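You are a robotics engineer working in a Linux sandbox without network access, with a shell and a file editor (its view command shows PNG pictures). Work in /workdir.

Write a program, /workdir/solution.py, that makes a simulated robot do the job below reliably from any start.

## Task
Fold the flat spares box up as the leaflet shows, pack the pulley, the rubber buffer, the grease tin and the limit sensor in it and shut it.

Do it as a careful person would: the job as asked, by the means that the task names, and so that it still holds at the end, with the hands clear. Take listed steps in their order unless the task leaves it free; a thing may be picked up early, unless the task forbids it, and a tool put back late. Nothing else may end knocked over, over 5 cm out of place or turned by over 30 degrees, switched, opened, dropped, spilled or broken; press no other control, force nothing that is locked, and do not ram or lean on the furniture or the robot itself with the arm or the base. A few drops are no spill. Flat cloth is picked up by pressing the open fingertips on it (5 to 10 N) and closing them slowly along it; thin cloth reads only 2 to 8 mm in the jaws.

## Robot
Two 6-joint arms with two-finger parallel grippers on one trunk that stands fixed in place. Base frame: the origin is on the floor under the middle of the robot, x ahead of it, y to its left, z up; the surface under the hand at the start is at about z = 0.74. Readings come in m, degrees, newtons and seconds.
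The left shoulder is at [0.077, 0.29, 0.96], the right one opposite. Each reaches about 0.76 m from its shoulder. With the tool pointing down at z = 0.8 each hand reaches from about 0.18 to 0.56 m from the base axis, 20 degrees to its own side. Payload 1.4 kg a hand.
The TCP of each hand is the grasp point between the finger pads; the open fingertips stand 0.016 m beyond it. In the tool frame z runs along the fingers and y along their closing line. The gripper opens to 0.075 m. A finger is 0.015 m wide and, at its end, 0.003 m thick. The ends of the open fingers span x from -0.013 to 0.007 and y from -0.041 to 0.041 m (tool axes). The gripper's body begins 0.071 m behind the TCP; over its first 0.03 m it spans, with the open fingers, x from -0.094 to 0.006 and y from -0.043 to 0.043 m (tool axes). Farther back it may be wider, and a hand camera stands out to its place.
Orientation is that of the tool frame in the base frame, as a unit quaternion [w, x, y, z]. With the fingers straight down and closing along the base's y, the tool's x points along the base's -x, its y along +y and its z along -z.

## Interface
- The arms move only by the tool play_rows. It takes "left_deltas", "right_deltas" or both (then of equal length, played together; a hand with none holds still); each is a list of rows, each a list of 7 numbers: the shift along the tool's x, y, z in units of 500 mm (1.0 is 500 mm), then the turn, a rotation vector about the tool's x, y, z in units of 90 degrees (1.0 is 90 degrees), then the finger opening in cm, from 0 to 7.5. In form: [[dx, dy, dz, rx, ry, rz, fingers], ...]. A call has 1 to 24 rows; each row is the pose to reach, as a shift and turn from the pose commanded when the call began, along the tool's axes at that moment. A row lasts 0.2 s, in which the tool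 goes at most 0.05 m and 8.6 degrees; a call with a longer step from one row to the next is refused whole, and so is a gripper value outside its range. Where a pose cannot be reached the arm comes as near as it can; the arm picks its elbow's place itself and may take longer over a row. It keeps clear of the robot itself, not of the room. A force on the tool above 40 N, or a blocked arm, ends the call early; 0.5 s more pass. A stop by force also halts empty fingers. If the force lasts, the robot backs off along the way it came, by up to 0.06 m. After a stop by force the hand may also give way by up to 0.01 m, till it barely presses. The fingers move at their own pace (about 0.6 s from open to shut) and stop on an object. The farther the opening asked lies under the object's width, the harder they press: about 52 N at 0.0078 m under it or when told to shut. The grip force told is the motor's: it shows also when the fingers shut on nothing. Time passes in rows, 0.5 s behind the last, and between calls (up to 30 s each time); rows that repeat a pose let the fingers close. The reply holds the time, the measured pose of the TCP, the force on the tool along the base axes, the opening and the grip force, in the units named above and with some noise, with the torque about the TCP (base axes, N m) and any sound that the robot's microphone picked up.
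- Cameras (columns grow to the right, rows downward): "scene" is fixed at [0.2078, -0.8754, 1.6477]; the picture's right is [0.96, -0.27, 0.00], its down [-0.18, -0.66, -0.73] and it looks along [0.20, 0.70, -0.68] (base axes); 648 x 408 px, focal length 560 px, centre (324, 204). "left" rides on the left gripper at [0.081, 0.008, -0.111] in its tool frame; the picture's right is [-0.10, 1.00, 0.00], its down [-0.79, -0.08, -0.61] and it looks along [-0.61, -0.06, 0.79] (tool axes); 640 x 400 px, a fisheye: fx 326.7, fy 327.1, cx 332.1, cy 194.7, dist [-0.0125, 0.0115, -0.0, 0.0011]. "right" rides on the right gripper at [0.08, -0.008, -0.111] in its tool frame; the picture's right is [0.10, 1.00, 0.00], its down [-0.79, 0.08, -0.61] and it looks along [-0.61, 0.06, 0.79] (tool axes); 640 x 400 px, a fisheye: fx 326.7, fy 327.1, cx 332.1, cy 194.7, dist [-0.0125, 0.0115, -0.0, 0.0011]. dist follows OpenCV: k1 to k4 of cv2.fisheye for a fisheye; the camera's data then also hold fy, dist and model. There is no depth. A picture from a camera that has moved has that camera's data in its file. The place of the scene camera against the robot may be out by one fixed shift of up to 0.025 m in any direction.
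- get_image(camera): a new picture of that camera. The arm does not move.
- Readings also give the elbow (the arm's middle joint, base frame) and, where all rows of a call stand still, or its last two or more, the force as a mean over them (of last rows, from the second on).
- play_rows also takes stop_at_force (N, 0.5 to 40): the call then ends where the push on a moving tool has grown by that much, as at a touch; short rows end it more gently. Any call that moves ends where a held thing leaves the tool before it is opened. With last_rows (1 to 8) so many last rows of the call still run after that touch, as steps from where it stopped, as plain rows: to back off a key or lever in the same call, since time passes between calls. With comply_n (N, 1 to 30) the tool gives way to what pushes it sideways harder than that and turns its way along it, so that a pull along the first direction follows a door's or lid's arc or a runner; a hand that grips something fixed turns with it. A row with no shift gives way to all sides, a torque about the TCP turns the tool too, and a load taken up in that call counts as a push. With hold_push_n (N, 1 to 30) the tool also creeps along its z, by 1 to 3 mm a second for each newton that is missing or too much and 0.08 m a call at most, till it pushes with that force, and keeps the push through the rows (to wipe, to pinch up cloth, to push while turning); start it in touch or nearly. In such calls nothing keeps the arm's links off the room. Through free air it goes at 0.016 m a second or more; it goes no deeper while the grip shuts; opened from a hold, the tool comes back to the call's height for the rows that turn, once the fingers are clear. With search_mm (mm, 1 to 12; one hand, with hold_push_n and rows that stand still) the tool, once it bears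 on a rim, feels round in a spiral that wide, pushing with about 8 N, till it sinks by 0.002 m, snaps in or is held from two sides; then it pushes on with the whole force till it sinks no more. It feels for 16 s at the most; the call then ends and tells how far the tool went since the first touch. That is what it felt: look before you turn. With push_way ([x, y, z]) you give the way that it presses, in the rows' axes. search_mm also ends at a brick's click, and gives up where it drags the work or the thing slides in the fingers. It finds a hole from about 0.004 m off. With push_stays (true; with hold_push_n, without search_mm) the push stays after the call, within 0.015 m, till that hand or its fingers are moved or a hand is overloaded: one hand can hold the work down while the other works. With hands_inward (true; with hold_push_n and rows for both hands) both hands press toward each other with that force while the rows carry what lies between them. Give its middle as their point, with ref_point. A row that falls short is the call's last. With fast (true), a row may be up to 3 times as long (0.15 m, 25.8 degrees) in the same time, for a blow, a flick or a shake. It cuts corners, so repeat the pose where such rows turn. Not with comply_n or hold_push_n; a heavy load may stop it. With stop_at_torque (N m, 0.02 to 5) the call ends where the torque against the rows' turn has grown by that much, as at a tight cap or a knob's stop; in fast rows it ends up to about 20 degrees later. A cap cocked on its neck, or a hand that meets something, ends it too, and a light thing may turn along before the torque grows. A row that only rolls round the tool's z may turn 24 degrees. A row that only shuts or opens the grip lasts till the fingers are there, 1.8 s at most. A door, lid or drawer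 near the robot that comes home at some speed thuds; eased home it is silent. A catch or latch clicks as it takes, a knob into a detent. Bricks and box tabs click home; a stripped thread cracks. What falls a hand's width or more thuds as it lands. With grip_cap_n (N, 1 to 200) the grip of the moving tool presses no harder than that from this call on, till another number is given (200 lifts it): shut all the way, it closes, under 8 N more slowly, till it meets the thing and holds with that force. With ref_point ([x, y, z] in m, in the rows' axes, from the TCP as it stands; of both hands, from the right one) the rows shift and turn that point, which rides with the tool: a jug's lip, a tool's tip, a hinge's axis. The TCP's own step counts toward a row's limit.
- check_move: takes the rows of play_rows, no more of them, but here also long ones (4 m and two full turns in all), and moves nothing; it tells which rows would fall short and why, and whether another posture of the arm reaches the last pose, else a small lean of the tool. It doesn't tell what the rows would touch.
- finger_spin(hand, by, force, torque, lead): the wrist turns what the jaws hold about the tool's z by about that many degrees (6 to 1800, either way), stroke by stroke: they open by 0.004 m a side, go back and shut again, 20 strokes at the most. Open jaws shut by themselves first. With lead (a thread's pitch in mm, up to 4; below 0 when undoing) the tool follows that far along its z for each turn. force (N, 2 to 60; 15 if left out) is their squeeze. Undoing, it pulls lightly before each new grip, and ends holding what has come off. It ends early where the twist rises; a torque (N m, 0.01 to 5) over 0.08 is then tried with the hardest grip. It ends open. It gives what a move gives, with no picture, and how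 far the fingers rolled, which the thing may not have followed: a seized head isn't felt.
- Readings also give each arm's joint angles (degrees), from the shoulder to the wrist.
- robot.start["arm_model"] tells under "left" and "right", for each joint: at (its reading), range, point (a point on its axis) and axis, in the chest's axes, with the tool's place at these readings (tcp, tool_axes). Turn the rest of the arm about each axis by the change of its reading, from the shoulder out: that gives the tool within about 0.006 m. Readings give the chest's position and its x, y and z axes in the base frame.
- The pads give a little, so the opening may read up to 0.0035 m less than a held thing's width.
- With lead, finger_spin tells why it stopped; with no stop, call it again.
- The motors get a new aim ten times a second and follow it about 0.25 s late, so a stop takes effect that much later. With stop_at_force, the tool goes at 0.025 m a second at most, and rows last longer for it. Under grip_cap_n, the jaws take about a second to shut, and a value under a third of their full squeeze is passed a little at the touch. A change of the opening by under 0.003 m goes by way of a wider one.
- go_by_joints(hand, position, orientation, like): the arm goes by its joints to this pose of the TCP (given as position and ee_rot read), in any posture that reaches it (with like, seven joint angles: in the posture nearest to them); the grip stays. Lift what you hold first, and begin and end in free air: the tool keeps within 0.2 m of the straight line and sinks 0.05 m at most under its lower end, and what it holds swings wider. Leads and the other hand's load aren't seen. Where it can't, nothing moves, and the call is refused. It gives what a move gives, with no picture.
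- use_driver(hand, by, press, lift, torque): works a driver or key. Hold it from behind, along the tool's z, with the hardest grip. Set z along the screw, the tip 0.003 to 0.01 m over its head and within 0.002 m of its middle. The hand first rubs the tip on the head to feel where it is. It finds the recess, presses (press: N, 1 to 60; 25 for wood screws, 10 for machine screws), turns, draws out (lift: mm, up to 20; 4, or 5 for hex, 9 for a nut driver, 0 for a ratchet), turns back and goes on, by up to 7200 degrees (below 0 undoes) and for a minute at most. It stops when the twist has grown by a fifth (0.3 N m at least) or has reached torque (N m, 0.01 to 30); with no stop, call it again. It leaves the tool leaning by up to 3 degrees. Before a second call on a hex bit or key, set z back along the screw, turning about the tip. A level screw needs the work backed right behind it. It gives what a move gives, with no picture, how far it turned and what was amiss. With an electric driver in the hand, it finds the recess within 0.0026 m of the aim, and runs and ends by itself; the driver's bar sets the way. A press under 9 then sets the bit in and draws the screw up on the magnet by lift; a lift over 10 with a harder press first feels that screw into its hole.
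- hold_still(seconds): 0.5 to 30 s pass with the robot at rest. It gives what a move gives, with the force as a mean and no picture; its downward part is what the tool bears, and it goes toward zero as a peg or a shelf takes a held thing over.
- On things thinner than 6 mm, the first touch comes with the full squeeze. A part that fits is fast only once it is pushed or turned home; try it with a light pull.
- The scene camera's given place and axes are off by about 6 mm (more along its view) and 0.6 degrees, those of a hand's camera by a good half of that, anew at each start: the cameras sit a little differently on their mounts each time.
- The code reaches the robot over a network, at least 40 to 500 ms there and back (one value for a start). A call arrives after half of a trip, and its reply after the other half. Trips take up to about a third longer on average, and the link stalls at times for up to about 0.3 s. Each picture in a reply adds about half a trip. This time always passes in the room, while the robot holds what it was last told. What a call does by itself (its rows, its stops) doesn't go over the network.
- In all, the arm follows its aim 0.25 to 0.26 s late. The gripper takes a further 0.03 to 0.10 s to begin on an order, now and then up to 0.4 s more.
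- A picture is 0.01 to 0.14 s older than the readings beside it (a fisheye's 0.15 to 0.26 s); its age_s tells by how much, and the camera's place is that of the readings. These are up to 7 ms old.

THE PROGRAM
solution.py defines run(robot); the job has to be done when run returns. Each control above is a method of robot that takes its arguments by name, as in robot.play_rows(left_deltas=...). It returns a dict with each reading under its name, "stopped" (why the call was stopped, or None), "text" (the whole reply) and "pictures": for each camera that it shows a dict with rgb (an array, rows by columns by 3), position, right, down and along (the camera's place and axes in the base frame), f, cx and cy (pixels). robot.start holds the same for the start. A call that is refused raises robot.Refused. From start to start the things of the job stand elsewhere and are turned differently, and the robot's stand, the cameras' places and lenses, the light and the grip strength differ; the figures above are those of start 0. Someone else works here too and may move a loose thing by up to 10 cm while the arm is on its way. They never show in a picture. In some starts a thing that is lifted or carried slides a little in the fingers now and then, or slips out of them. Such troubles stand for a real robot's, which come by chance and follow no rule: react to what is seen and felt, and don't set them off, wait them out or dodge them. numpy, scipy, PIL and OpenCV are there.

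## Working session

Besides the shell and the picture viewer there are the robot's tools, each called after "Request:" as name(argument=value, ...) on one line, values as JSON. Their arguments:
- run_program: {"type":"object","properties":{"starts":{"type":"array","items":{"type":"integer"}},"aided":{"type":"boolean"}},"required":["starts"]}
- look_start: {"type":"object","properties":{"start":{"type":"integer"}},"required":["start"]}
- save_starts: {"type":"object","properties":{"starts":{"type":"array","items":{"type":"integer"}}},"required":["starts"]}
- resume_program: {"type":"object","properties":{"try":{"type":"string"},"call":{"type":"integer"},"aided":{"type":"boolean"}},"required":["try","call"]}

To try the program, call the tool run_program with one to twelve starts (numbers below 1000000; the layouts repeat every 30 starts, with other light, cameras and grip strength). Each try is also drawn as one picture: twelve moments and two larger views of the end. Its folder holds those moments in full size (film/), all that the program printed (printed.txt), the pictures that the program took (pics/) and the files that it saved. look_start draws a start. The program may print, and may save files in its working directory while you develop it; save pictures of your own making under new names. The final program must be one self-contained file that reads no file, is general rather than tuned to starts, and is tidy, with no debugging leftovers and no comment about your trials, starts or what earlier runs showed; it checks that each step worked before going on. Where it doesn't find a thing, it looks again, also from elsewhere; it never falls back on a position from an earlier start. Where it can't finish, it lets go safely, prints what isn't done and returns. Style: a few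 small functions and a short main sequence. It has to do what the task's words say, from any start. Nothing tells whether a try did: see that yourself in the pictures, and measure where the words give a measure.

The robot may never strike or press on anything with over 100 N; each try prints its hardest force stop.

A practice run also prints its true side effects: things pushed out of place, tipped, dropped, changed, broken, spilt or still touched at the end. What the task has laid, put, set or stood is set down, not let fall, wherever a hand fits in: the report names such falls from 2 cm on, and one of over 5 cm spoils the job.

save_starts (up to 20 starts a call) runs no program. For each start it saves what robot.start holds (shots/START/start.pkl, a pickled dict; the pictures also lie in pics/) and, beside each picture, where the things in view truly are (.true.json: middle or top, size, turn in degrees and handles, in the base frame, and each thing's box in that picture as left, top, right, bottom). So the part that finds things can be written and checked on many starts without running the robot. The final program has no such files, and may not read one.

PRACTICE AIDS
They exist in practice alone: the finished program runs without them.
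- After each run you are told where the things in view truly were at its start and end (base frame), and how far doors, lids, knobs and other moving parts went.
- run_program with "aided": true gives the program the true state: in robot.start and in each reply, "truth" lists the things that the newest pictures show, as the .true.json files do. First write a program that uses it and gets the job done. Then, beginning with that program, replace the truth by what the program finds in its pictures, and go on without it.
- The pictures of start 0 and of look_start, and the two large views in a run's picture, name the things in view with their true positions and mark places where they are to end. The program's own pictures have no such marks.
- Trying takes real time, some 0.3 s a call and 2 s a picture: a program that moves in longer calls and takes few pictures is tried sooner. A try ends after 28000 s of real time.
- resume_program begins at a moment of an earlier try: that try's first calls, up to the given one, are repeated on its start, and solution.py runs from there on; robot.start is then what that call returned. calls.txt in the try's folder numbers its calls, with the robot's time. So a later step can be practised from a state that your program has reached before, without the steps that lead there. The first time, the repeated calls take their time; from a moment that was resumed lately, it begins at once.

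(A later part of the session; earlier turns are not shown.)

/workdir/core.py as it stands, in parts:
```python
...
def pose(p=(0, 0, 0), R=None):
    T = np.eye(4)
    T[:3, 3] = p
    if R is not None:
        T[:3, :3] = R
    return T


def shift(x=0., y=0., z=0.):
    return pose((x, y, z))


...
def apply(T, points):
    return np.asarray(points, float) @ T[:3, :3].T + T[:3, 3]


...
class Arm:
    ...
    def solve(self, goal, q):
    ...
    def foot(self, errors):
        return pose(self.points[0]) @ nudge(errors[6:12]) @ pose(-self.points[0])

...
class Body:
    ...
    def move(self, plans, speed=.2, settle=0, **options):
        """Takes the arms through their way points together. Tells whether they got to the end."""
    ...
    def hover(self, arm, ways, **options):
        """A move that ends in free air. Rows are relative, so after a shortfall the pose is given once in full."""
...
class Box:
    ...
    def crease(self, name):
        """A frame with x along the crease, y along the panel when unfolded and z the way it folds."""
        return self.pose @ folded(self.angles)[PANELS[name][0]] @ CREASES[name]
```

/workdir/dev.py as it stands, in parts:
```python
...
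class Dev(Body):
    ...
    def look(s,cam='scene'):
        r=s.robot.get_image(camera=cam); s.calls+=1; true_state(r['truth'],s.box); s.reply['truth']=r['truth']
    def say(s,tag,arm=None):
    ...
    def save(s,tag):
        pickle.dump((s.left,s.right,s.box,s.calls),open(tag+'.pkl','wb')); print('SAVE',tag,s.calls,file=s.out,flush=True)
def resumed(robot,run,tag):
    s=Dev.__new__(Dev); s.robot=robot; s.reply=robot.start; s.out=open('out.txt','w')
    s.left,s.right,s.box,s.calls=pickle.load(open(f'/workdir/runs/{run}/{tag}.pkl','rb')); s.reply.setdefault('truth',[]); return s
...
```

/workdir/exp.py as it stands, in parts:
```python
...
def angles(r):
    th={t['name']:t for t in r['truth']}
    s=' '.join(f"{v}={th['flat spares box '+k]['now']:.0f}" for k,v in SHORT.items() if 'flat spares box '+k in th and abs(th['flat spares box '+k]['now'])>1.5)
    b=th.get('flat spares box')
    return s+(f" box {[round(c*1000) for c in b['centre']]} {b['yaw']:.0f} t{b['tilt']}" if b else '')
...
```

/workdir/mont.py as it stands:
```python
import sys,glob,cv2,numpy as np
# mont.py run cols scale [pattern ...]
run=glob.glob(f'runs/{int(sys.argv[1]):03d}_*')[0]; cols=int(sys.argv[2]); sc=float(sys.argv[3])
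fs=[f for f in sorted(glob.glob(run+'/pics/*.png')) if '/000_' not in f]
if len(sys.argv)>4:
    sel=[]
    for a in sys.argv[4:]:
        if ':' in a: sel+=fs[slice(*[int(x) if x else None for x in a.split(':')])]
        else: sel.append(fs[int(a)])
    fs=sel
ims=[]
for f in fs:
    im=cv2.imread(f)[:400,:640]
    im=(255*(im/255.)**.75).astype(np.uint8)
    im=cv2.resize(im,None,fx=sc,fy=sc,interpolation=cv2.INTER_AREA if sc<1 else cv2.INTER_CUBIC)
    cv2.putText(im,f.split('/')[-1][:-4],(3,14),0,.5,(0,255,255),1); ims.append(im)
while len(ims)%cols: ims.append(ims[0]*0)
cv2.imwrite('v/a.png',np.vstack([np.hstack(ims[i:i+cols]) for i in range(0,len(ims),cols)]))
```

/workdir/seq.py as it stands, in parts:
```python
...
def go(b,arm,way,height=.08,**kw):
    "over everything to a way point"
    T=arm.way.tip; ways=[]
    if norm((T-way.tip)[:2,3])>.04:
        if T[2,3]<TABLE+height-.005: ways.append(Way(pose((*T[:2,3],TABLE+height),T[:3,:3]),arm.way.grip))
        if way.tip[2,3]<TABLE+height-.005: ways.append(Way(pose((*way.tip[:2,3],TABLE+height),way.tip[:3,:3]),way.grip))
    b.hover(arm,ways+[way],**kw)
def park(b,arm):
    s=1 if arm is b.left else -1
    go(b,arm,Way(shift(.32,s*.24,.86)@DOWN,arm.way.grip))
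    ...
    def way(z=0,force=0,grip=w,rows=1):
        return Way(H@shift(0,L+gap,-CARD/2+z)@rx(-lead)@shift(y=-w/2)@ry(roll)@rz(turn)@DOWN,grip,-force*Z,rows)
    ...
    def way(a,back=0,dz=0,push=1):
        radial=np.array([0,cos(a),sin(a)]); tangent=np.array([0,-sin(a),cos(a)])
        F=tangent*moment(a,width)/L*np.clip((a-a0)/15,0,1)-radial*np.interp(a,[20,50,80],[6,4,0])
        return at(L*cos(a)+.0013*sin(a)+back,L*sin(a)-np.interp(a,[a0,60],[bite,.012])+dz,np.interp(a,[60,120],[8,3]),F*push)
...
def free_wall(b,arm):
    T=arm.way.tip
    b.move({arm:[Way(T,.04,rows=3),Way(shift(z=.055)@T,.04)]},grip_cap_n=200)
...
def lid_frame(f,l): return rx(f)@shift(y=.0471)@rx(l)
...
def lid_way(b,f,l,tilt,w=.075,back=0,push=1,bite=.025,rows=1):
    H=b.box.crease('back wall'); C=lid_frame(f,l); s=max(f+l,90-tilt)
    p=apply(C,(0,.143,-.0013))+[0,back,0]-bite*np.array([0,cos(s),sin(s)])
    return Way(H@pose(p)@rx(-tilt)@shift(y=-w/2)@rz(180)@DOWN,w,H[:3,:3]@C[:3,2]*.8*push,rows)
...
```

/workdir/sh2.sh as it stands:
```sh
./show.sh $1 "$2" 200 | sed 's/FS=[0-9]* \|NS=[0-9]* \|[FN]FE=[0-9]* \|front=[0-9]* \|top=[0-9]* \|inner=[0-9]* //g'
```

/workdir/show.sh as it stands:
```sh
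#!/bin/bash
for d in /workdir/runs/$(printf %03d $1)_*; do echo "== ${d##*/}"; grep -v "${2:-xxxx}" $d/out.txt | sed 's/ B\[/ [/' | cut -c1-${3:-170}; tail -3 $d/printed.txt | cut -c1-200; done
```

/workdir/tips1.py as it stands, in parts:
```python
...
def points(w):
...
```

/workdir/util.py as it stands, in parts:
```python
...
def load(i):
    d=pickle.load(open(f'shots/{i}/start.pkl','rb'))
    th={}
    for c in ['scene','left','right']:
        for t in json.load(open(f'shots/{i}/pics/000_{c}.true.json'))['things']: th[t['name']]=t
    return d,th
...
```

View /workdir/v/a.png

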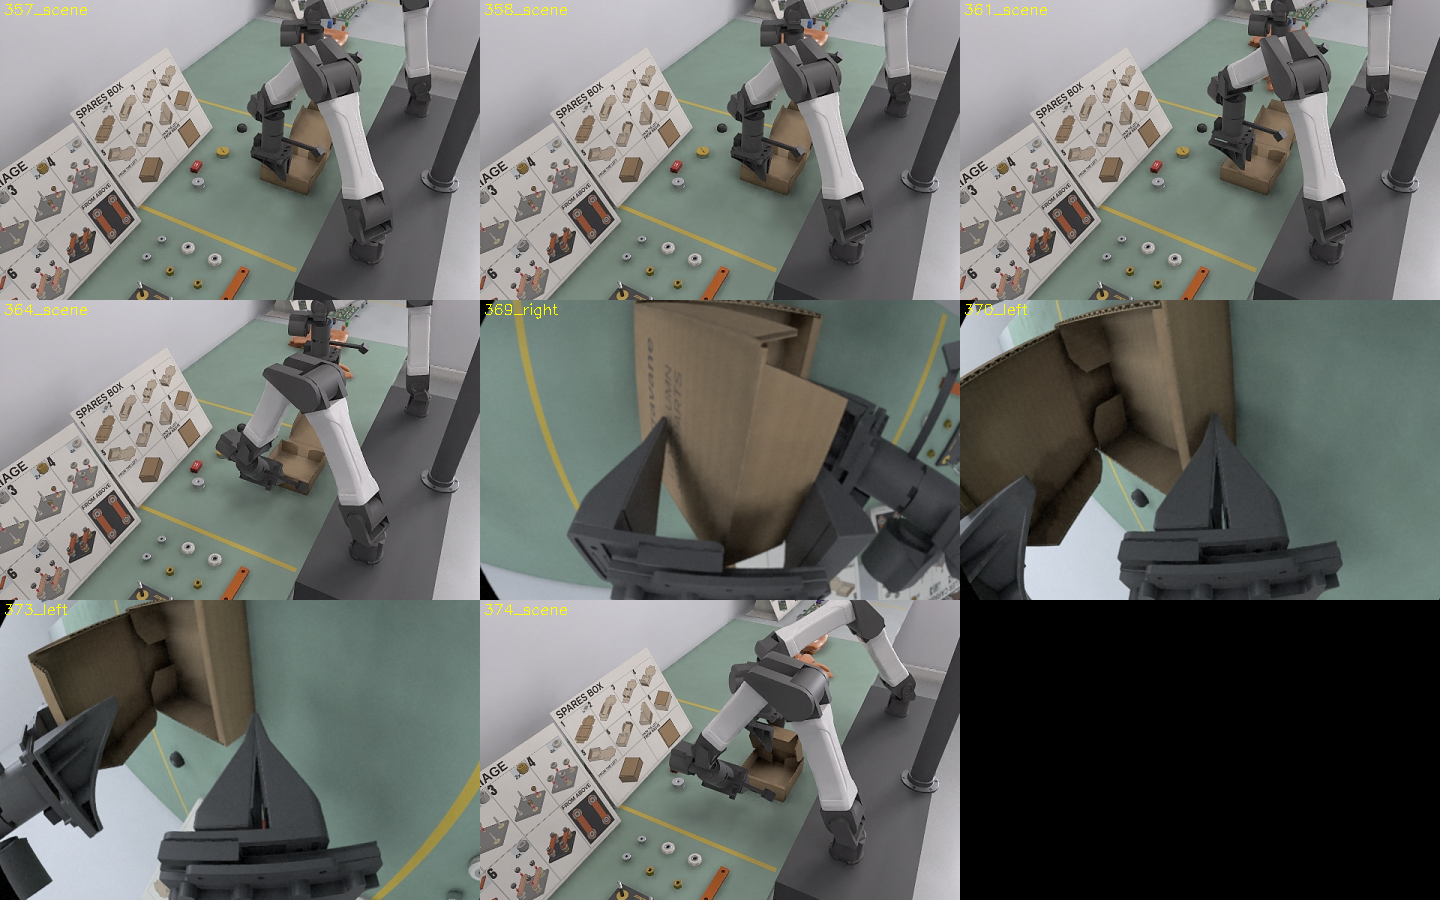

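```bash
cd /workdir; cat util.py; ls shots/0 shots/0/pics; cat > items.py <<'E'
import json,glob,numpy as np
from core import *
for s in range(30):
    th={}
    for f in glob.glob(f'shots/{s}/pics/*.true.json'):
        d=json.load(open(f))
        for t in (d if isinstance(d,list) else d.get('things',d)): th[t['name']]=t
    if s==0: print([k for k in th if 'flat spares' not in k]); print(th['limit sensor']); print(th['pulley'])
    b=th['flat spares box']; o=f"{s:2d} box {b['centre'][0]:.2f} {b['centre'][1]:+.2f} {(b['yaw']+360)%360-180:+.0f} |"
    for n in ('pulley','rubber buffer','grease tin','limit sensor'):
        if n not in th: o+=' -- |'; continue
        c=th[n]['centre']; r=np.hypot(c[0]-.06,abs(c[1])-.3)
        o+=f" {c[0]:.2f} {c[1]:+.2f} r{r:.2f}"+(f" {th[n]['yaw']:.0f}" if n[0]=='l' else '')+' |'
    print(o)
E
python3 items.py
```

```text
import json,pickle,numpy as np,cv2
def load(i):
    d=pickle.load(open(f'shots/{i}/start.pkl','rb'))
    th={}
    for c in ['scene','left','right']:
        for t in json.load(open(f'shots/{i}/pics/000_{c}.true.json'))['things']: th[t['name']]=t
    return d,th
def project(cam,P):
    P=np.asarray(P,float)
    d=P-np.asarray(cam['position'])
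    x=d@np.asarray(cam['right']);y=d@np.asarray(cam['down']);z=d@np.asarray(cam['along'])
    if cam.get('model')=='fisheye':
        r=np.hypot(x,y)+1e-12; th=np.arctan2(r,z); k=cam['dist']
        td=th*(1+k[0]*th**2+k[1]*th**4+k[2]*th**6+k[3]*th**8)
        return np.stack([cam['cx']+cam['f']*td*x/r,cam['cy']+cam['fy']*td*y/r],-1)
    return np.stack([cam['cx']+cam['f']*x/z,cam['cy']+cam['f']*y/z],-1)
def ortho(cam,c,a,xr,yr,res,z=0.743):
    xs=np.arange(xr[1],xr[0],-res); ys=np.arange(yr[1],yr[0],-res)
    X,Y=np.meshgrid(xs,ys,indexing='ij')
    P=np.stack([c[0]+np.cos(a)*X-np.sin(a)*Y,c[1]+np.sin(a)*X+np.cos(a)*Y,X*0+z],-1)
    uv=project(cam,P).astype(np.float32)
    return cv2.remap(cam['rgb'],uv[...,0],uv[...,1],cv2.INTER_CUBIC)
shots/0:
pics
start.pkl

shots/0/pics:
000_left.json
000_left.png
000_left.true.json
000_right.json
000_right.png
000_right.true.json
000_scene.json
000_scene.png
000_scene.true.json
['pulley', 'rubber buffer', 'grease tin', 'limit sensor']
{'name': 'limit sensor', 'centre': [0.547, 0.019, 0.748], 'size': [0.044, 0.022, 0.017], 'yaw': -104.0, 'tilt': 0, 'foot_top_z': [0.74, 0.757], 'box': [262, 221, 290, 239]}
{'name': 'pulley', 'centre': [0.557, 0.098, 0.749], 'size': [0.034, 0.034, 0.018], 'yaw': -125.0, 'tilt': 0, 'foot_top_z': [0.74, 0.758], 'box': [316, 217, 339, 241]}
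 0 box 0.30 +0.02 +9 | 0.56 +0.10 r0.54 | 0.48 -0.05 r0.49 | 0.47 +0.07 r0.47 | 0.55 +0.02 r0.56 -104 |
 1 box 0.37 -0.08 -3 | 0.56 -0.12 r0.53 | 0.56 -0.03 r0.56 | 0.53 +0.13 r0.50 | 0.56 -0.21 r0.51 -175 |
 2 box 0.25 +0.02 +6 | 0.42 +0.22 r0.37 | 0.43 -0.19 r0.39 | 0.45 -0.11 r0.44 | 0.52 +0.08 r0.51 32 |
 3 box 0.41 +0.08 -13 | 0.49 +0.30 r0.44 | 0.54 -0.08 r0.53 | 0.62 -0.04 r0.62 | 0.56 -0.18 r0.51 159 |
 4 box 0.27 +0.11 -7 | 0.44 +0.29 r0.38 | 0.51 +0.12 r0.48 | 0.50 +0.02 r0.52 | 0.45 -0.18 r0.41 -129 |
 5 box 0.42 +0.03 -18 | 0.54 +0.24 r0.48 | 0.57 +0.15 r0.53 | 0.57 +0.31 r0.51 | 0.55 -0.12 r0.52 -96 |
 6 box 0.37 +0.00 -27 | 0.52 -0.09 r0.51 | 0.60 +0.28 r0.54 | 0.64 -0.04 r0.64 | 0.58 +0.10 r0.56 61 |
 7 box 0.35 +0.10 -6 | 0.61 +0.16 r0.56 | 0.53 +0.17 r0.48 | 0.55 -0.06 r0.54 | 0.55 -0.15 r0.51 -179 |
 8 box 0.37 +0.12 -40 | 0.57 +0.21 r0.52 | 0.57 -0.01 r0.59 | 0.51 -0.12 r0.48 | 0.53 +0.06 r0.53 156 |
 9 box 0.26 +0.11 +10 | 0.43 +0.34 r0.37 | 0.51 -0.16 r0.47 | 0.45 +0.02 r0.48 | 0.50 +0.19 r0.46 63 |
10 box 0.34 +0.14 +12 | 0.59 +0.30 r0.54 | 0.54 +0.06 r0.53 | 0.59 -0.04 r0.59 | 0.59 -0.14 r0.56 -88 |
11 box 0.45 +0.13 -30 | 0.55 -0.02 r0.57 | 0.62 +0.09 r0.60 | 0.63 -0.04 r0.62 | 0.59 -0.14 r0.55 158 |
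12 box 0.40 -0.10 -11 | 0.56 +0.06 r0.55 | 0.59 -0.07 r0.57 | 0.56 -0.33 r0.50 | 0.60 -0.15 r0.56 170 |
13 box 0.41 -0.01 +32 | 0.63 -0.06 r0.62 | 0.58 +0.19 r0.53 | 0.55 +0.07 r0.54 | 0.65 -0.27 r0.59 -115 |
14 box 0.32 +0.01 -38 | 0.48 -0.08 r0.48 | 0.39 -0.16 r0.36 | 0.53 +0.13 r0.50 | 0.53 -0.01 r0.55 -56 |
15 box 0.31 +0.14 +37 | 0.54 +0.19 r0.49 | 0.46 +0.26 r0.41 | 0.56 +0.02 r0.58 | 0.57 +0.11 r0.54 25 |
16 box 0.28 +0.04 +2 | 0.52 +0.18 r0.48 | 0.51 +0.12 r0.48 | 0.49 +0.05 r0.50 | 0.50 -0.03 r0.51 2 |
17 box 0.34 +0.01 -15 | 0.53 +0.16 r0.48 | 0.54 +0.04 r0.54 | 0.58 -0.07 r0.56 | 0.56 -0.14 r0.53 100 |
18 box 0.36 +0.02 +5 | 0.60 +0.01 r0.62 | 0.53 +0.12 r0.50 | 0.63 +0.22 r0.58 | 0.57 -0.07 r0.56 68 |
19 box 0.41 +0.01 -33 | 0.62 -0.04 r0.62 | 0.63 +0.12 r0.60 | 0.67 -0.11 r0.64 | 0.54 -0.21 r0.49 42 |
20 box 0.41 +0.11 -16 | 0.56 +0.28 r0.50 | 0.64 -0.05 r0.63 | 0.57 -0.05 r0.57 | 0.59 +0.05 r0.58 65 |
21 box 0.36 +0.04 +2 | 0.49 +0.21 r0.44 | 0.56 +0.20 r0.51 | 0.52 +0.13 r0.49 | 0.59 -0.02 r0.60 30 |
22 box 0.34 +0.10 -27 | 0.42 +0.36 r0.36 | 0.57 +0.29 r0.51 | 0.57 -0.04 r0.57 | 0.59 +0.06 r0.58 -163 |
23 box 0.42 -0.08 -15 | 0.62 -0.20 r0.57 | 0.58 +0.09 r0.56 | 0.62 -0.07 r0.61 | 0.65 -0.15 r0.61 9 |
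24 box 0.34 +0.04 -19 | 0.52 +0.03 r0.53 | 0.40 +0.26 r0.34 | 0.44 -0.17 r0.40 | 0.53 -0.08 r0.51 20 |
25 box 0.35 -0.01 -7 | 0.55 +0.06 r0.55 | 0.50 -0.04 r0.51 | 0.51 -0.13 r0.48 | 0.52 -0.24 r0.47 -156 |
26 box 0.35 +0.03 -10 | 0.55 +0.18 r0.50 | 0.57 -0.12 r0.54 | 0.56 +0.03 r0.57 | 0.59 +0.13 r0.56 98 |
27 box 0.29 +0.02 -15 | 0.53 +0.13 r0.50 | 0.49 -0.16 r0.45 | 0.46 -0.03 r0.49 | 0.51 +0.05 r0.52 111 |
28 box 0.37 -0.11 -18 | 0.49 +0.22 r0.44 | 0.55 -0.23 r0.49 | 0.58 -0.12 r0.55 | 0.48 -0.26 r0.42 70 |
29 box 0.38 +0.00 -21 | 0.58 +0.08 r0.56 | 0.58 +0.21 r0.53 | 0.58 +0.02 r0.59 | 0.51 -0.14 r0.48 -153 |
```

```bash
cd /workdir; cat >> seq.py <<'E'
def grasp_pose(arm,p,heading,lean): return pose(p)@rz(heading)@ry(-lean)@DOWN
def least_lean(arm,p,heading):
    for lean in range(5,60,5):
        if all(arm.solve(inv(arm.foot(arm.errors))@shift(z=dz)@grasp_pose(arm,p,heading,lean-5)@inv(TIP),arm.zero)[1]<1e-3 for dz in (0,.07)): return lean
    return 60
def pack(b,name,slot):
    t=b.items[name]; p=np.array([*t['centre'][:2],TABLE+.003])
    arm=b.left if p[1]>.02 else b.right; d=p-arm.points[0]; heading=np.degrees(np.arctan2(d[1],d[0])); w=t['size'][0]; turn=0
    if name=='limit sensor':
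        k=round((heading-t['yaw'])/90); heading=t['yaw']+90*k; w=.044 if k%2 else .022
    lean=least_lean(arm,p,heading); print(name,arm.name,heading,lean,w,file=b.out)
    G=grasp_pose(arm,p,heading,lean)@shift(z=.008*np.tan(np.radians(lean))*sin(lean))@shift(x=.008*sin(lean)*0)
    G=pose(p+[0,0,.006])@rz(heading)@ry(-lean)@shift(z=-.006/cos(lean)+.004*sin(lean))@DOWN
    go(b,arm,Way(shift(z=.05)@G,w+.025)); b.move({arm:[Way(G,w+.025)]},speed=.1,settle=1); b.move({arm:[Way(G,0)]},settle=3,grip_cap_n=20); b.say('got '+name,arm)
    D=b.box.pose@shift(*slot,CARD+.001)@inv(shift(p[0],p[1],TABLE)@rz(heading))@G
    b.move({arm:[Way(shift(z=.075)@G,0),Way(shift(z=.075)@D,0)]},settle=1); b.move({arm:[Way(D,0)]},speed=.1,settle=2); b.say('down',arm)
    b.move({arm:[Way(D,w+.01,rows=3),Way(shift(z=.075)@D,w+.01)]},grip_cap_n=200); b.look(); b.say('put',arm)
    print([ (n['name'],apply(inv(b.box.pose),n['centre'])*1000) for n in b.reply['truth'] if n['name']==name],file=b.out)
    park(b,arm)
E
cat > solution.py <<'E'
import sys; sys.path.insert(0,'/workdir')
from seq import *
from util import load
import os
@guarded
def run(robot):
    b=resumed(robot,'036_start26','crushed'); b.look()
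    free_wall(b,b.left); park(b,b.left); park(b,b.right); b.look()
    here=os.getcwd(); os.chdir('/workdir'); b.items=load(26)[1]; os.chdir(here)
    b.items.update({t['name']:t for t in b.reply['truth']})
    for name,slot in (('grease tin',(.027,-.026)),('limit sensor',(.027,.026)),('rubber buffer',(-.027,-.026)),('pulley',(-.027,.026))): pack(b,name,slot)
    b.look(); b.say('packed'); b.save('packed')
E
```

```text
(no output)
```

Request:
resume_program(try="036_start26", call=289, aided=true)

```text
start 26: the program ran to its end; ended at 639 s after 40 calls; force stops 0; side effects: none; picture: runs/040_start26/film.png
truly, at the start (base frame, m): flat spares box middle [0.351, 0.028, 0.741], turned 170.0 degrees; pulley middle [0.55, 0.185, 0.749], turned 179.0 degrees; flat spares box inside top [0.351, 0.027, 0.743], turned 170.0 degrees; rubber buffer middle [0.567, -0.119, 0.749], turned -114.0 degrees; grease tin middle [0.558, 0.03, 0.749], turned -34.0 degrees; limit sensor middle [0.595, 0.126, 0.748], turned 98.0 degrees; flat spares box back wall middle [0.333, -0.07, 0.741], turned to -0.0 degrees (shut 90.0, open 0.0); flat spares box lid middle [0.316, -0.164, 0.741], turned to 0.0 degrees (shut 90.0, open 0.0); flat spares box right lid wing middle [0.232, -0.152, 0.741], turned to 0.0 degrees (shut 90.0, open 0.0); flat spares box right back ear middle [0.24, -0.053, 0.741], turned to 0.0 degrees (shut 90.0, open 0.0); flat spares box left lid wing middle [0.399, -0.182, 0.741], turned to 0.0 degrees (shut 90.0, open 0.0); flat spares box left back ear middle [0.427, -0.086, 0.741], turned to 0.0 degrees (shut 90.0, open 0.0); flat spares box inner wall middle [0.378, 0.18, 0.741], turned to 0.0 degrees (shut 90.0, open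 0.0); flat spares box wall top middle [0.373, 0.154, 0.741], turned to -0.0 degrees (shut 90.0, open 0.0); flat spares box right front ear middle [0.276, 0.146, 0.741], turned to -0.0 degrees (shut 90.0, open 0.0); flat spares box lid flap middle [0.3, -0.253, 0.741], turned to 0.0 degrees (shut 90.0, open 0.0)
truly, at the end (base frame, m): flat spares box middle [0.332, 0.005, 0.741], turned 179.0 degrees; pulley middle [0.304, 0.031, 0.752], turned -169.0 degrees; flat spares box inside top [0.332, 0.003, 0.743], turned 179.0 degrees; rubber buffer middle [0.304, -0.023, 0.752], turned -133.0 degrees; grease tin middle [0.357, -0.025, 0.752], turned -7.0 degrees; limit sensor middle [0.357, 0.03, 0.751], turned 89.0 degrees; flat spares box lid flap middle [0.329, -0.262, 0.76], turned to 89.0 degrees (shut 90.0, open 0.0); flat spares box right lid wing middle [0.263, -0.193, 0.759], turned to 90.0 degrees (shut 90.0, open 0.0); flat spares box lid middle [0.33, -0.191, 0.741], turned to -0.0 degrees (shut 90.0, open 0.0); flat spares box left lid wing middle [0.397, -0.194, 0.759], turned to 91.6 degrees (shut 90.0, open 0.0); flat spares box wall top middle [0.332, 0.078, 0.789], turned to 87.1 degrees (shut 90.0, open 0.0); flat spares box front wall middle [0.332, 0.081, 0.765], turned to 89.4 degrees (shut 90.0, open 0.0); flat spares box right front ear middle [0.29, 0.078, 0.765], turned to 89.6 degrees (shut 90.0, open 0.0); flat spares box back wall middle [0.331, -0.096, 0.741], turned to 0.0 degrees (shut 90.0, open 0.0); flat spares box inner wall middle [0.332, 0.074, 0.766], turned to 92.0 degrees (shut 90.0, open 0.0); white guide roller middle [0.375, 0.39, 0.746], turned -90.0 degrees
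truly, parts that move: flat spares box back wall turns from 90 (shut) to 0 (open) degrees: -0 at the start, -0 to 0.1 on the way, 0 at the end; flat spares box lid turns from 90 (shut) to 0 (open) degrees: 0 at the start, -0.1 to 0 on the way, -0 at the end; flat spares box right lid wing turns from 90 (shut) to 0 (open) degrees: 0 at the start, 0 to 90 on the way, 90 at the end; flat spares box right back ear turns from 90 (shut) to 0 (open) degrees: 0 at the start, 0 to 90.9 on the way, 90.9 at the end; flat spares box left lid wing turns from 90 (shut) to 0 (open) degrees: 0 at the start, 0 to 91.6 on the way, 91.6 at the end; flat spares box left back ear turns from 90 (shut) to 0 (open) degrees: 0 at the start, 0 to 91.1 on the way, 91 at the end; flat spares box inner wall turns from 90 (shut) to 0 (open) degrees: 0 at the start, 0 to 92.2 on the way, 92 at the end; flat spares box wall top turns from 90 (shut) to 0 (open) degrees: -0 at the start, -0 to 88.4 on the way, 87.1 at the end
```

```bash
cd /workdir; ./sh2.sh 40
```

```text
== 040_start26
grease tin left -28.465162142654844 30 0.041
297 got grease tin [228.7 28.6 5.3] w39.7 g16 F[-2.5 1.6 2.9] FBE=91 NBE=91 flap=89 Fwing=92 Nwing=90 [331.7 3.1] -0.4 
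299 down [27.3 -23.5 8.7] w39.7 g16 F[-0.8 0.7 4.7] FBE=91 NBE=91 flap=89 [331.7 2.9] -0.4 
301 put [32.9 -32.1 81.3] w51.3 g0 F[-0.1 -1.2 -2.6] FBE=91 NBE=91 flap=89 [331.7 2.9] -0.4 
[('grease tin', array([24.5, -23.8, 12.0]))]
limit sensor left 8.0 30 0.044
305 got limit sensor [264.3 124.2 4.9] w43.2 g16 F[-3.0 1.5 1.9] FBE=91 NBE=91 flap=89 Fwing=92 Nwing=90 [331.7 2.8] -0.4 
307 down [26.9 26.2 7.6] w43.2 g16 F[-1.7 1.9 3.9] FBE=91 NBE=91 flap=89 [331.7 2.9] -0.4 
309 put [33.4 17.0 80.6] w53.9 g0 F[1.2 0.7 -3.6] FBE=91 NBE=91 flap=89 Nwing=90 [331.7 4.7] -0.5 
[('limit sensor', array([25.1, 25.6, 11.0]))]
rubber buffer right 19.646664770384326 20 0.034
313 got rubber buffer [237.2 -120.8 4.7] w32.8 g16 F[-1.6 -0.7 1.6] FBE=91 Fwing=92 [331.7 4.7] -0.5 
   ! 315 right hand out of reach, approached as far as the arm can: row 4 (row 4: the arm would meet the robot's body; short by 0.01 m and 0.0 degrees)
316 down [-26.8 -26.3 20.4] w32.8 g16 F[-0.1 -0.5 3.0] FBE=91 NBE=91 [331.8 4.7] -0.4 
318 put [-21.5 -21.6 93.3] w44.4 g0 F[0.2 -0.1 -3.7] FBE=91 NBE=91 Nwing=90 [331.7 4.7] -0.5 
[('rubber buffer', array([-27.5, -27.9, 12.0]))]
pulley left -13.207928462779105 15 0.034
323 got pulley [217.6 182.8 5.3] w32.5 g16 F[-3.8 0.9 1.4] FBE=91 NBE=91 flap=89 Fwing=92 Nwing=90 [331.9 4.7] -0.6 
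325 down [-27.1 26.8 7.8] w32.5 g16 F[-0.4 0.0 3.0] FBE=91 NBE=91 flap=89 [331.7 4.6] -0.5 
327 put [-21.1 20.6 79.3] w44.4 g0 F[0.9 0.1 -2.4] FBE=91 NBE=91 flap=89 Nwing=90 [331.7 4.7] -0.5 
[('pulley', array([-27.9, 26.1, 12.0]))]
329 packed  flap=89 Fwing=92 Nwing=90 [331.8 4.7] -0.5 
SAVE packed 329
```

```bash
cd /workdir; cat >> seq.py <<'E'
def press_wall(b,arm,lean=46,force=9):
    T=b.box.pose@shift(0,.072,.0497)@rx(-lean)@DOWN
    go(b,arm,Way(shift(z=.03)@T)); b.move({arm:[Way(shift(z=.001)@T),Way(shift(z=.001)@T),Way(T,0,-force*Z,3)]},speed=.06,settle=1); b.say('wall held',arm)
def flap_way(H,f,l,g,tilt,E=.014,back=0,dz=0,push=3.5,rows=1):
    C=lid_frame(f,l)@shift(y=.143)@rx(g)
    p=apply(C,(0,E,-.0013-back))+[0,0,dz]
    return Way(H@pose(p)@rx(-tilt)@shift(y=.003*cos(f+l+tilt))@rz(180)@DOWN,0,H[:3,:3]@(C[:3,2]*push+C[:3,1]*push*.25),rows)
def rub_lid(b,arm):
    H=b.box.crease('back wall'); g=b.box.angles['flap']
    go(b,arm,flap_way(H,0,0,g,35,back=.015,dz=.04,push=0))
    b.move({arm:[flap_way(H,0,0,g,35,back=.012,push=0),flap_way(H,0,0,g,35,push=0),flap_way(H,0,0,g+8,35,rows=2)]},speed=.06,settle=1); b.say('on flap',arm)
    for part in (((2,8,35),(8,15,33)),((18,20,28),(28,24,22)),((40,27,15),(52,30,10))):
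        b.move({arm:[flap_way(H,f,l,g+12,t) for f,l,t in part]},speed=.1,settle=1); b.say(str(part[-1]),arm)
    b.move({arm:[flap_way(H,f,l,g,t,push=0) for f,l,t in ((40,22,15),(28,14,22),(18,10,28))]+[flap_way(H,15,8,g,35,back=.025,push=0)]},speed=.1,settle=1); b.look(); b.say('off',arm)
E
cat > solution.py <<'E'
import sys; sys.path.insert(0,'/workdir')
from seq import *
@guarded
def run(robot):
    b=resumed(robot,'040_start26','packed'); b.look()
    press_wall(b,b.left); arm=b.right
    rub_lid(b,arm); b.save('rubbed')
    f0,l0=b.box.angles['back wall'],b.box.angles['lid']; H=b.box.crease('back wall')
    assert f0+l0>10
    k=lid_way(b,f0,l0,40,w=.065,back=.016,push=0)
    b.hover(arm,[lid_way(b,f0,l0,40,w=.065,back=.03,push=0,bite=-.02),k]); b.say('under',arm)
    for part in (((f0+8,l0+2,38),(45,l0+3,32),(60,l0+4,25)),((77,l0+6,20),(88,20,18),(90,28,18)),((90,38,16),(90,48,14))):
        b.move({arm:[lid_way(b,*k,w=.065) for k in part]},speed=.1,settle=1); b.say(str(part[-1]),arm)
    b.look('right'); b.save('half')
    T=b.left.way.tip
    b.move({b.left:[Way(T,rows=2),Way(shift(0,.01,.006)@T),Way(shift(0,.10,.05)@T)]}); b.look('left'); b.say('free',arm)
    for part in (((90,56,10),(89,64,3)),):
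        b.move({arm:[lid_way(b,*k,w=.065) for k in part]},speed=.1,settle=1); b.say(str(part[-1]),arm)
    b.look('left'); b.look('right'); b.save('low')
E
```

```text
(no output)
```

Request:
resume_program(try="040_start26", call=329, aided=true)

```text
start 26: the program ran to its end; ended at 661 s after 10 calls; force stops 0; side effects: spares box roll is still touched; picture: runs/041_start26/film.png
truly, at the start (base frame, m): flat spares box middle [0.351, 0.028, 0.741], turned 170.0 degrees; pulley middle [0.55, 0.185, 0.749], turned 179.0 degrees; flat spares box inside top [0.351, 0.027, 0.743], turned 170.0 degrees; rubber buffer middle [0.567, -0.119, 0.749], turned -114.0 degrees; grease tin middle [0.558, 0.03, 0.749], turned -34.0 degrees; limit sensor middle [0.595, 0.126, 0.748], turned 98.0 degrees; flat spares box back wall middle [0.333, -0.07, 0.741], turned to -0.0 degrees (shut 90.0, open 0.0); flat spares box lid middle [0.316, -0.164, 0.741], turned to 0.0 degrees (shut 90.0, open 0.0); flat spares box right lid wing middle [0.232, -0.152, 0.741], turned to 0.0 degrees (shut 90.0, open 0.0); flat spares box right back ear middle [0.24, -0.053, 0.741], turned to 0.0 degrees (shut 90.0, open 0.0); flat spares box left lid wing middle [0.399, -0.182, 0.741], turned to 0.0 degrees (shut 90.0, open 0.0); flat spares box left back ear middle [0.427, -0.086, 0.741], turned to 0.0 degrees (shut 90.0, open 0.0); flat spares box inner wall middle [0.378, 0.18, 0.741], turned to 0.0 degrees (shut 90.0, open 0.0); flat spares box wall top middle [0.373, 0.154, 0.741], turned to -0.0 degrees (shut 90.0, open 0.0); flat spares box right front ear middle [0.276, 0.146, 0.741], turned to -0.0 degrees (shut 90.0, open 0.0); flat spares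 box lid flap middle [0.3, -0.253, 0.741], turned to 0.0 degrees (shut 90.0, open 0.0)
truly, at the end (base frame, m): flat spares box middle [0.332, 0.004, 0.741], turned 180.0 degrees; pulley middle [0.301, 0.033, 0.752], turned -168.0 degrees; flat spares box inside top [0.332, 0.002, 0.743], turned 180.0 degrees; rubber buffer middle [0.306, -0.022, 0.752], turned -134.0 degrees; grease tin middle [0.358, -0.028, 0.752], turned -8.0 degrees; limit sensor middle [0.357, 0.029, 0.751], turned 89.0 degrees; flat spares box wall top middle [0.332, 0.077, 0.789], turned to 87.1 degrees (shut 90.0, open 0.0); flat spares box front wall middle [0.332, 0.08, 0.765], turned to 89.7 degrees (shut 90.0, open 0.0); flat spares box inner wall middle [0.332, 0.073, 0.766], turned to 92.0 degrees (shut 90.0, open 0.0); flat spares box right front ear middle [0.29, 0.077, 0.765], turned to 89.6 degrees (shut 90.0, open 0.0); flat spares box lid flap middle [0.33, -0.263, 0.76], turned to 89.1 degrees (shut 90.0, open 0.0); flat spares box right side middle [0.26, 0.004, 0.765], turned to 89.9 degrees (shut 90.0, open 0.0); flat spares box left side middle [0.404, 0.003, 0.765], turned to 89.1 degrees (shut 90.0, open 0.0); flat spares box lid middle [0.331, -0.192, 0.741], turned to -0.0 degrees (shut 90.0, open 0.0); flat spares box left lid wing middle [0.397, -0.195, 0.759], turned to 91.6 degrees (shut 90.0, open 0.0); flat spares box right lid wing middle [0.264, -0.194, 0.759], turned to 90.0 degrees (shut 90.0, open 0.0)
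truly, parts that move: flat spares box back wall turns from 90 (shut) to 0 (open) degrees: -0 at the start, -0 to 0.1 on the way, 0 at the end; flat spares box lid turns from 90 (shut) to 0 (open) degrees: 0 at the start, -0.1 to 0.5 on the way, -0 at the end; flat spares box right lid wing turns from 90 (shut) to 0 (open) degrees: 0 at the start, 0 to 90 on the way, 90 at the end; flat spares box right back ear turns from 90 (shut) to 0 (open) degrees: 0 at the start, 0 to 90.9 on the way, 90.9 at the end; flat spares box left lid wing turns from 90 (shut) to 0 (open) degrees: 0 at the start, 0 to 91.6 on the way, 91.6 at the end; flat spares box left back ear turns from 90 (shut) to 0 (open) degrees: 0 at the start, 0 to 91.1 on the way, 91.1 at the end; flat spares box inner wall turns from 90 (shut) to 0 (open) degrees: 0 at the start, 0 to 92.2 on the way, 92 at the end; flat spares box wall top turns from 90 (shut) to 0 (open) degrees: -0 at the start, -0 to 88.4 on the way, 87.1 at the end
Traceback (most recent call last):
  File "/workdir/dev.py", line 65, in run
    try: f(robot)
         ~^^^^^^^
  File "solution.py", line 9, in run
    assert f0+l0>10
           ^^^^^^^^
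AssertionError
```

```bash
cd /workdir; ./sh2.sh 41;  python3 mont.py 41 3 0.75
```

```text
== 041_start26
332 wall held [-0.0 75.5 45.6] w0.0 g41 F[-0.3 -0.7 12.6] flap=89 Fwing=92 Nwing=90 [331.6 3.6] -0.4 
334 on flap [-1.3 -263.7 16.0] w0.0 g41 F[-0.5 -2.7 -1.5] flap=105 Fwing=92 Nwing=90 [331.6 3.6] -0.4 
335 (8, 15, 33) [0.4 -241.0 76.7] w0.0 g41 F[-0.3 -0.1 -4.7] flap=89 Fwing=92 Nwing=90 [331.7 3.6] -0.3 
336 (28, 24, 22) [-0.7 -189.3 141.6] w0.0 g41 F[-0.2 -0.5 -3.9] flap=89 Fwing=92 Nwing=90 [331.7 3.7] -0.3 
337 (52, 30, 10) [1.3 -109.6 178.7] w0.0 g41 F[-3.5 -2.2 -1.0] FBE=91 NBE=91 Fwing=92 [331.7 3.6] -0.3 
339 off [0.0 -276.2 89.7] w0.0 g41 F[-5.3 1.7 0.8] flap=89 Fwing=92 Nwing=90 [331.7 3.6] -0.3 
SAVE rubbed 339
           ^^^^^^^^
AssertionError
```

```bash
cd /workdir; cat >> seq.py <<'E'
def flap_way(H,f,l,g,tilt,E=.012,back=0,dz=0,push=3.5,rows=1,w=.05):
    C=lid_frame(f,l)@shift(y=.143)@rx(g)
    p=apply(C,(0,E,-.0013-back))+[0,0,dz]
    return Way(H@pose(p)@rx(-tilt)@shift(y=-w/2)@rz(180)@DOWN,w,H[:3,:3]@(C[:3,2]*push+C[:3,1]*push*.25),rows)
def rub_lid(b,arm):
    H=b.box.crease('back wall'); g=b.box.angles['flap']
    go(b,arm,flap_way(H,0,0,g,12,back=.015,dz=.04,push=0))
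    b.move({arm:[flap_way(H,0,0,g,12,back=.012,push=0),flap_way(H,0,0,g,12,push=0),flap_way(H,0,0,g+8,12,rows=2)]},speed=.06,settle=1); b.say('on flap',arm)
    for part in (((1,3,12),),((2,8,10),(8,15,5)),((18,20,0),(28,24,-5)),((40,27,-10),(52,30,-15))):
        b.move({arm:[flap_way(H,f,l,g+12,t) for f,l,t in part]},speed=.1,settle=1); b.say(str(part[-1]),arm)
    b.move({arm:[flap_way(H,f,l,g,t,push=0) for f,l,t in ((40,22,-10),(28,14,0),(18,10,10))]+[flap_way(H,15,8,g,15,back=.02,push=0,w=.065)]},speed=.1,settle=1); b.look(); b.say('off',arm)
E
```

```text
(no output)
```

Request:
resume_program(try="040_start26", call=329, aided=true)

```text
start 26: the program ran to its end; ended at 661 s after 11 calls; force stops 0; side effects: spares box roll is still touched; picture: runs/042_start26/film.png
truly, at the start (base frame, m): flat spares box middle [0.351, 0.028, 0.741], turned 170.0 degrees; pulley middle [0.55, 0.185, 0.749], turned 179.0 degrees; flat spares box inside top [0.351, 0.027, 0.743], turned 170.0 degrees; rubber buffer middle [0.567, -0.119, 0.749], turned -114.0 degrees; grease tin middle [0.558, 0.03, 0.749], turned -34.0 degrees; limit sensor middle [0.595, 0.126, 0.748], turned 98.0 degrees; flat spares box back wall middle [0.333, -0.07, 0.741], turned to -0.0 degrees (shut 90.0, open 0.0); flat spares box lid middle [0.316, -0.164, 0.741], turned to 0.0 degrees (shut 90.0, open 0.0); flat spares box right lid wing middle [0.232, -0.152, 0.741], turned to 0.0 degrees (shut 90.0, open 0.0); flat spares box right back ear middle [0.24, -0.053, 0.741], turned to 0.0 degrees (shut 90.0, open 0.0); flat spares box left lid wing middle [0.399, -0.182, 0.741], turned to 0.0 degrees (shut 90.0, open 0.0); flat spares box left back ear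 middle [0.427, -0.086, 0.741], turned to 0.0 degrees (shut 90.0, open 0.0); flat spares box inner wall middle [0.378, 0.18, 0.741], turned to 0.0 degrees (shut 90.0, open 0.0); flat spares box wall top middle [0.373, 0.154, 0.741], turned to -0.0 degrees (shut 90.0, open 0.0); flat spares box right front ear middle [0.276, 0.146, 0.741], turned to -0.0 degrees (shut 90.0, open 0.0); flat spares box lid flap middle [0.3, -0.253, 0.741], turned to 0.0 degrees (shut 90.0, open 0.0)
truly, at the end (base frame, m): flat spares box middle [0.332, 0.004, 0.741], turned 180.0 degrees; pulley middle [0.301, 0.033, 0.752], turned -168.0 degrees; flat spares box inside top [0.332, 0.002, 0.743], turned 180.0 degrees; rubber buffer middle [0.305, -0.022, 0.752], turned -134.0 degrees; grease tin middle [0.358, -0.028, 0.752], turned -8.0 degrees; limit sensor middle [0.357, 0.029, 0.751], turned 89.0 degrees; flat spares box wall top middle [0.332, 0.077, 0.789], turned to 87.1 degrees (shut 90.0, open 0.0); flat spares box front wall middle [0.332, 0.08, 0.765], turned to 89.9 degrees (shut 90.0, open 0.0); flat spares box inner wall middle [0.332, 0.073, 0.766], turned to 92.0 degrees (shut 90.0, open 0.0); flat spares box right front ear middle [0.29, 0.077, 0.765], turned to 89.6 degrees (shut 90.0, open 0.0); flat spares box left front ear middle [0.375, 0.077, 0.765], turned to 89.8 degrees (shut 90.0, open 0.0); flat spares box lid flap middle [0.33, -0.263, 0.76], turned to 89.1 degrees (shut 90.0, open 0.0); flat spares box right side middle [0.26, 0.004, 0.765], turned to 89.9 degrees (shut 90.0, open 0.0); flat spares box left side middle [0.404, 0.003, 0.765], turned to 89.1 degrees (shut 90.0, open 0.0); flat spares box lid middle [0.33, -0.192, 0.742], turned to -0.0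 degrees (shut 90.0, open 0.0); flat spares box right lid wing middle [0.263, -0.194, 0.759], turned to 90.0 degrees (shut 90.0, open 0.0)
truly, parts that move: flat spares box back wall turns from 90 (shut) to 0 (open) degrees: -0 at the start, -0 to -0 on the way, 0 at the end; flat spares box lid turns from 90 (shut) to 0 (open) degrees: 0 at the start, 0 to 1 on the way, -0 at the end; flat spares box right lid wing turns from 90 (shut) to 0 (open) degrees: 0 at the start, 0 to 90 on the way, 90 at the end; flat spares box right back ear turns from 90 (shut) to 0 (open) degrees: 0 at the start, 0 to 90.9 on the way, 90.9 at the end; flat spares box left lid wing turns from 90 (shut) to 0 (open) degrees: 0 at the start, 0 to 91.6 on the way, 91.6 at the end; flat spares box left back ear turns from 90 (shut) to 0 (open) degrees: 0 at the start, 0 to 91 on the way, 91 at the end; flat spares box inner wall turns from 90 (shut) to 0 (open) degrees: 0 at the start, 0 to 92 on the way, 92 at the end; flat spares box wall top turns from 90 (shut) to 0 (open) degrees: -0 at the start, -0 to 87.1 on the way, 87.1 at the end
Traceback (most recent call last):
  File "/workdir/dev.py", line 65, in run
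    try: f(robot)
         ~^^^^^^^
  File "solution.py", line 9, in run
    assert f0+l0>10
           ^^^^^^^^
AssertionError
```

```bash
cd /workdir; ./sh2.sh 42;  python3 mont.py 42 3 0.75
```

```text
== 042_start26
332 wall held [-0.3 75.3 45.5] w0.0 g41 F[1.0 -0.5 12.6] flap=89 Nwing=90 [331.6 3.6] -0.4 
334 on flap [-0.7 -236.9 20.3] w50.8 g1 F[-4.6 -1.7 2.2] flap=109 Fwing=92 Nwing=90 [331.6 3.6] -0.4 
335 (1, 3, 12) [0.5 -233.0 29.0] w50.5 g1 F[-0.3 -1.7 -5.1] flap=112 Fwing=92 Nwing=90 [331.6 3.6] -0.4 
336 (8, 15, 5) [-0.9 -211.5 76.2] w50.5 g0 F[-1.1 -0.2 -4.4] flap=89 Fwing=92 Nwing=90 [331.6 3.6] -0.4 
337 (28, 24, -5) [0.2 -160.5 138.9] w50.5 g0 F[-6.3 -3.5 -1.8] Fwing=92 Nwing=90 [331.6 3.6] -0.4 
338 (52, 30, -15) [0.5 -83.1 171.1] w50.5 g0 F[-7.0 -6.6 -2.5] FBE=91 NBE=91 [331.7 3.5] -0.4 
340 off [-1.8 -239.3 96.2] w65.5 g0 F[4.6 0.2 -0.3] flap=89 Nwing=90 [331.7 3.5] -0.4 
SAVE rubbed 340
           ^^^^^^^^
AssertionError
```

```bash
cd /workdir; cat >> seq.py <<'E'
def lift_lid(b,arm):
    H=b.box.crease('back wall'); f0,l0=b.box.angles['back wall'],b.box.angles['lid']
    def way(f,l,tilt,w,dz=0,rows=1): return Way(H@shift(z=dz)@pose(apply(lid_frame(f,l),(0,.143,0)))@rx(tilt)@shift(z=.02)@rz(180)@DOWN,w,rows=rows)
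    go(b,arm,way(f0,l0,0,.04,.04)); b.move({arm:[way(f0,l0,0,.04)]},settle=1); b.move({arm:[way(f0,l0,0,0)]},settle=3,grip_cap_n=20); b.say('flap held',arm)
    b.move({arm:[way(f,l,t,0) for f,l,t in ((8,4,14),(18,8,27),(28,12,38),(38,14,45),(45,15,48))]},speed=.1,settle=1); b.say('lifted',arm)
    b.move({arm:[way(f,l,t,0) for f,l,t in ((32,12,42),(18,6,26),)]},speed=.1,settle=1)
    b.move({arm:[way(14,4,18,.06,0,3),way(14,4,10,.06,.04)]},grip_cap_n=200); b.look(); b.say('off')
E
sed -i 's/rub_lid(b,arm); b.save(.rubbed.)/lift_lid(b,arm); b.save("lifted")/' solution.py
```

```text
(no output)
```

Request:
resume_program(try="040_start26", call=329, aided=true)

```text
start 26: the program ran to its end; ended at 676 s after 20 calls; force stops 0; side effects: none; picture: runs/043_start26/film.png
truly, at the start (base frame, m): flat spares box middle [0.351, 0.028, 0.741], turned 170.0 degrees; pulley middle [0.55, 0.185, 0.749], turned 179.0 degrees; flat spares box inside top [0.351, 0.027, 0.743], turned 170.0 degrees; rubber buffer middle [0.567, -0.119, 0.749], turned -114.0 degrees; grease tin middle [0.558, 0.03, 0.749], turned -34.0 degrees; limit sensor middle [0.595, 0.126, 0.748], turned 98.0 degrees; flat spares box back wall middle [0.333, -0.07, 0.741], turned to -0.0 degrees (shut 90.0, open 0.0); flat spares box lid middle [0.316, -0.164, 0.741], turned to 0.0 degrees (shut 90.0, open 0.0); flat spares box right lid wing middle [0.232, -0.152, 0.741], turned to 0.0 degrees (shut 90.0, open 0.0); flat spares box right back ear middle [0.24, -0.053, 0.741], turned to 0.0 degrees (shut 90.0, open 0.0); flat spares box left lid wing middle [0.399, -0.182, 0.741], turned to 0.0 degrees (shut 90.0, open 0.0); flat spares box left back ear middle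 [0.427, -0.086, 0.741], turned to 0.0 degrees (shut 90.0, open 0.0); flat spares box inner wall middle [0.378, 0.18, 0.741], turned to 0.0 degrees (shut 90.0, open 0.0); flat spares box wall top middle [0.373, 0.154, 0.741], turned to -0.0 degrees (shut 90.0, open 0.0); flat spares box right front ear middle [0.276, 0.146, 0.741], turned to -0.0 degrees (shut 90.0, open 0.0); flat spares box lid flap middle [0.3, -0.253, 0.741], turned to 0.0 degrees (shut 90.0, open 0.0)
truly, at the end (base frame, m): flat spares box middle [0.333, 0.0, 0.741], turned 179.0 degrees; pulley middle [0.303, 0.029, 0.752], turned -169.0 degrees; flat spares box inside top [0.333, -0.002, 0.743], turned 179.0 degrees; rubber buffer middle [0.307, -0.026, 0.752], turned -134.0 degrees; grease tin middle [0.359, -0.032, 0.752], turned -8.0 degrees; limit sensor middle [0.359, 0.024, 0.751], turned 88.0 degrees; flat spares box wall top middle [0.335, 0.073, 0.789], turned to 87.1 degrees (shut 90.0, open 0.0); flat spares box inner wall middle [0.335, 0.069, 0.766], turned to 92.0 degrees (shut 90.0, open 0.0); flat spares box front wall middle [0.335, 0.076, 0.765], turned to 89.4 degrees (shut 90.0, open 0.0); flat spares box right front ear middle [0.293, 0.074, 0.765], turned to 89.6 degrees (shut 90.0, open 0.0); flat spares box right side middle [0.262, 0.001, 0.765], turned to 89.9 degrees (shut 90.0, open 0.0); flat spares box left side middle [0.405, -0.002, 0.765], turned to 89.1 degrees (shut 90.0, open 0.0); flat spares box left back ear middle [0.377, -0.074, 0.765], turned to 91.0 degrees (shut 90.0, open 0.0); flat spares box right back ear middle [0.287, -0.072, 0.765], turned to 90.8 degrees (shut 90.0, open 0.0); flat spares box back wall middle [0.331, -0.101, 0.743], turned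 to 3.9 degrees (shut 90.0, open 0.0); white guide roller middle [0.375, 0.39, 0.746], turned -90.0 degrees
truly, parts that move: flat spares box back wall turns from 90 (shut) to 0 (open) degrees: -0 at the start, -0 to 3.9 on the way, 3.9 at the end; flat spares box lid turns from 90 (shut) to 0 (open) degrees: 0 at the start, 0 to 74 on the way, 71.5 at the end; flat spares box right lid wing turns from 90 (shut) to 0 (open) degrees: 0 at the start, 0 to 90 on the way, 90 at the end; flat spares box right back ear turns from 90 (shut) to 0 (open) degrees: 0 at the start, 0 to 90.8 on the way, 90.8 at the end; flat spares box left lid wing turns from 90 (shut) to 0 (open) degrees: 0 at the start, 0 to 91.6 on the way, 91.6 at the end; flat spares box left back ear turns from 90 (shut) to 0 (open) degrees: 0 at the start, 0 to 91 on the way, 91 at the end; flat spares box inner wall turns from 90 (shut) to 0 (open) degrees: 0 at the start, 0 to 92 on the way, 92 at the end; flat spares box wall top turns from 90 (shut) to 0 (open) degrees: -0 at the start, -0 to 87.1 on the way, 87.1 at the end
```

```bash
cd /workdir; ./sh2.sh 43;  python3 mont.py 43 3 0.75
```

```text
== 043_start26
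332 wall held [-0.3 75.3 45.5] w0.0 g41 F[1.0 -0.5 12.6] flap=89 Nwing=90 [331.6 3.6] -0.4 
335 flap held [-0.6 -266.1 22.0] w2.3 g23 F[-3.1 -0.3 2.6] flap=90 Fwing=92 Nwing=90 [331.6 3.6] -0.4 
336 lifted [3.7 -141.9 149.4] w5.8 g23 F[-13.4 -16.1 2.9] lid=74 flap=59 Fwing=92 Nwing=90 [349.0 5.4] 11.7  MISS right 0.086
339 off  back=5 lid=23 flap=89 Fwing=92 [333.4 -0.4] -1.2  MISS right 0.042
SAVE lifted 339
340 under [-1.1 -226.2 73.6] w65.0 g0 F[-1.2 -0.5 2.3] back=5 lid=23 flap=89 Fwing=92 Nwing=90 [333.4 -0.4] -1.1 
341 (60, 26.9, 25) [-1.0 -76.1 174.8] w65.0 g0 F[-7.1 -2.9 -1.8] back=25 lid=72 flap=89 Fwing=92 Nwing=90 [333.3 -0.5] -1.2 t1
342 (90, 28, 18) [-2.2 10.1 164.7] w65.0 g0 F[-7.1 -6.0 -1.9] FBE=91 NBE=91 back=4 lid=23 [333.4 -0.4] -1.2 
343 (90, 48, 14) [-0.6 44.1 137.7] w65.0 g0 F[-7.5 -5.8 -0.3] FBE=91 NBE=91 back=4 lid=23 [333.4 -0.4] -1.2 
SAVE half 344
346 free [-0.2 44.2 137.3] w65.0 g0 F[-5.9 -5.5 -2.0] FBE=91 NBE=91 back=4 lid=29 [333.4 -0.3] -1.1 
347 (89, 64, 3) [0.3 62.0 105.2] w65.0 g0 F[-8.2 -8.6 -0.7] FBE=91 NBE=91 back=4 lid=29 [333.4 -0.3] -1.1 
SAVE low 349
```

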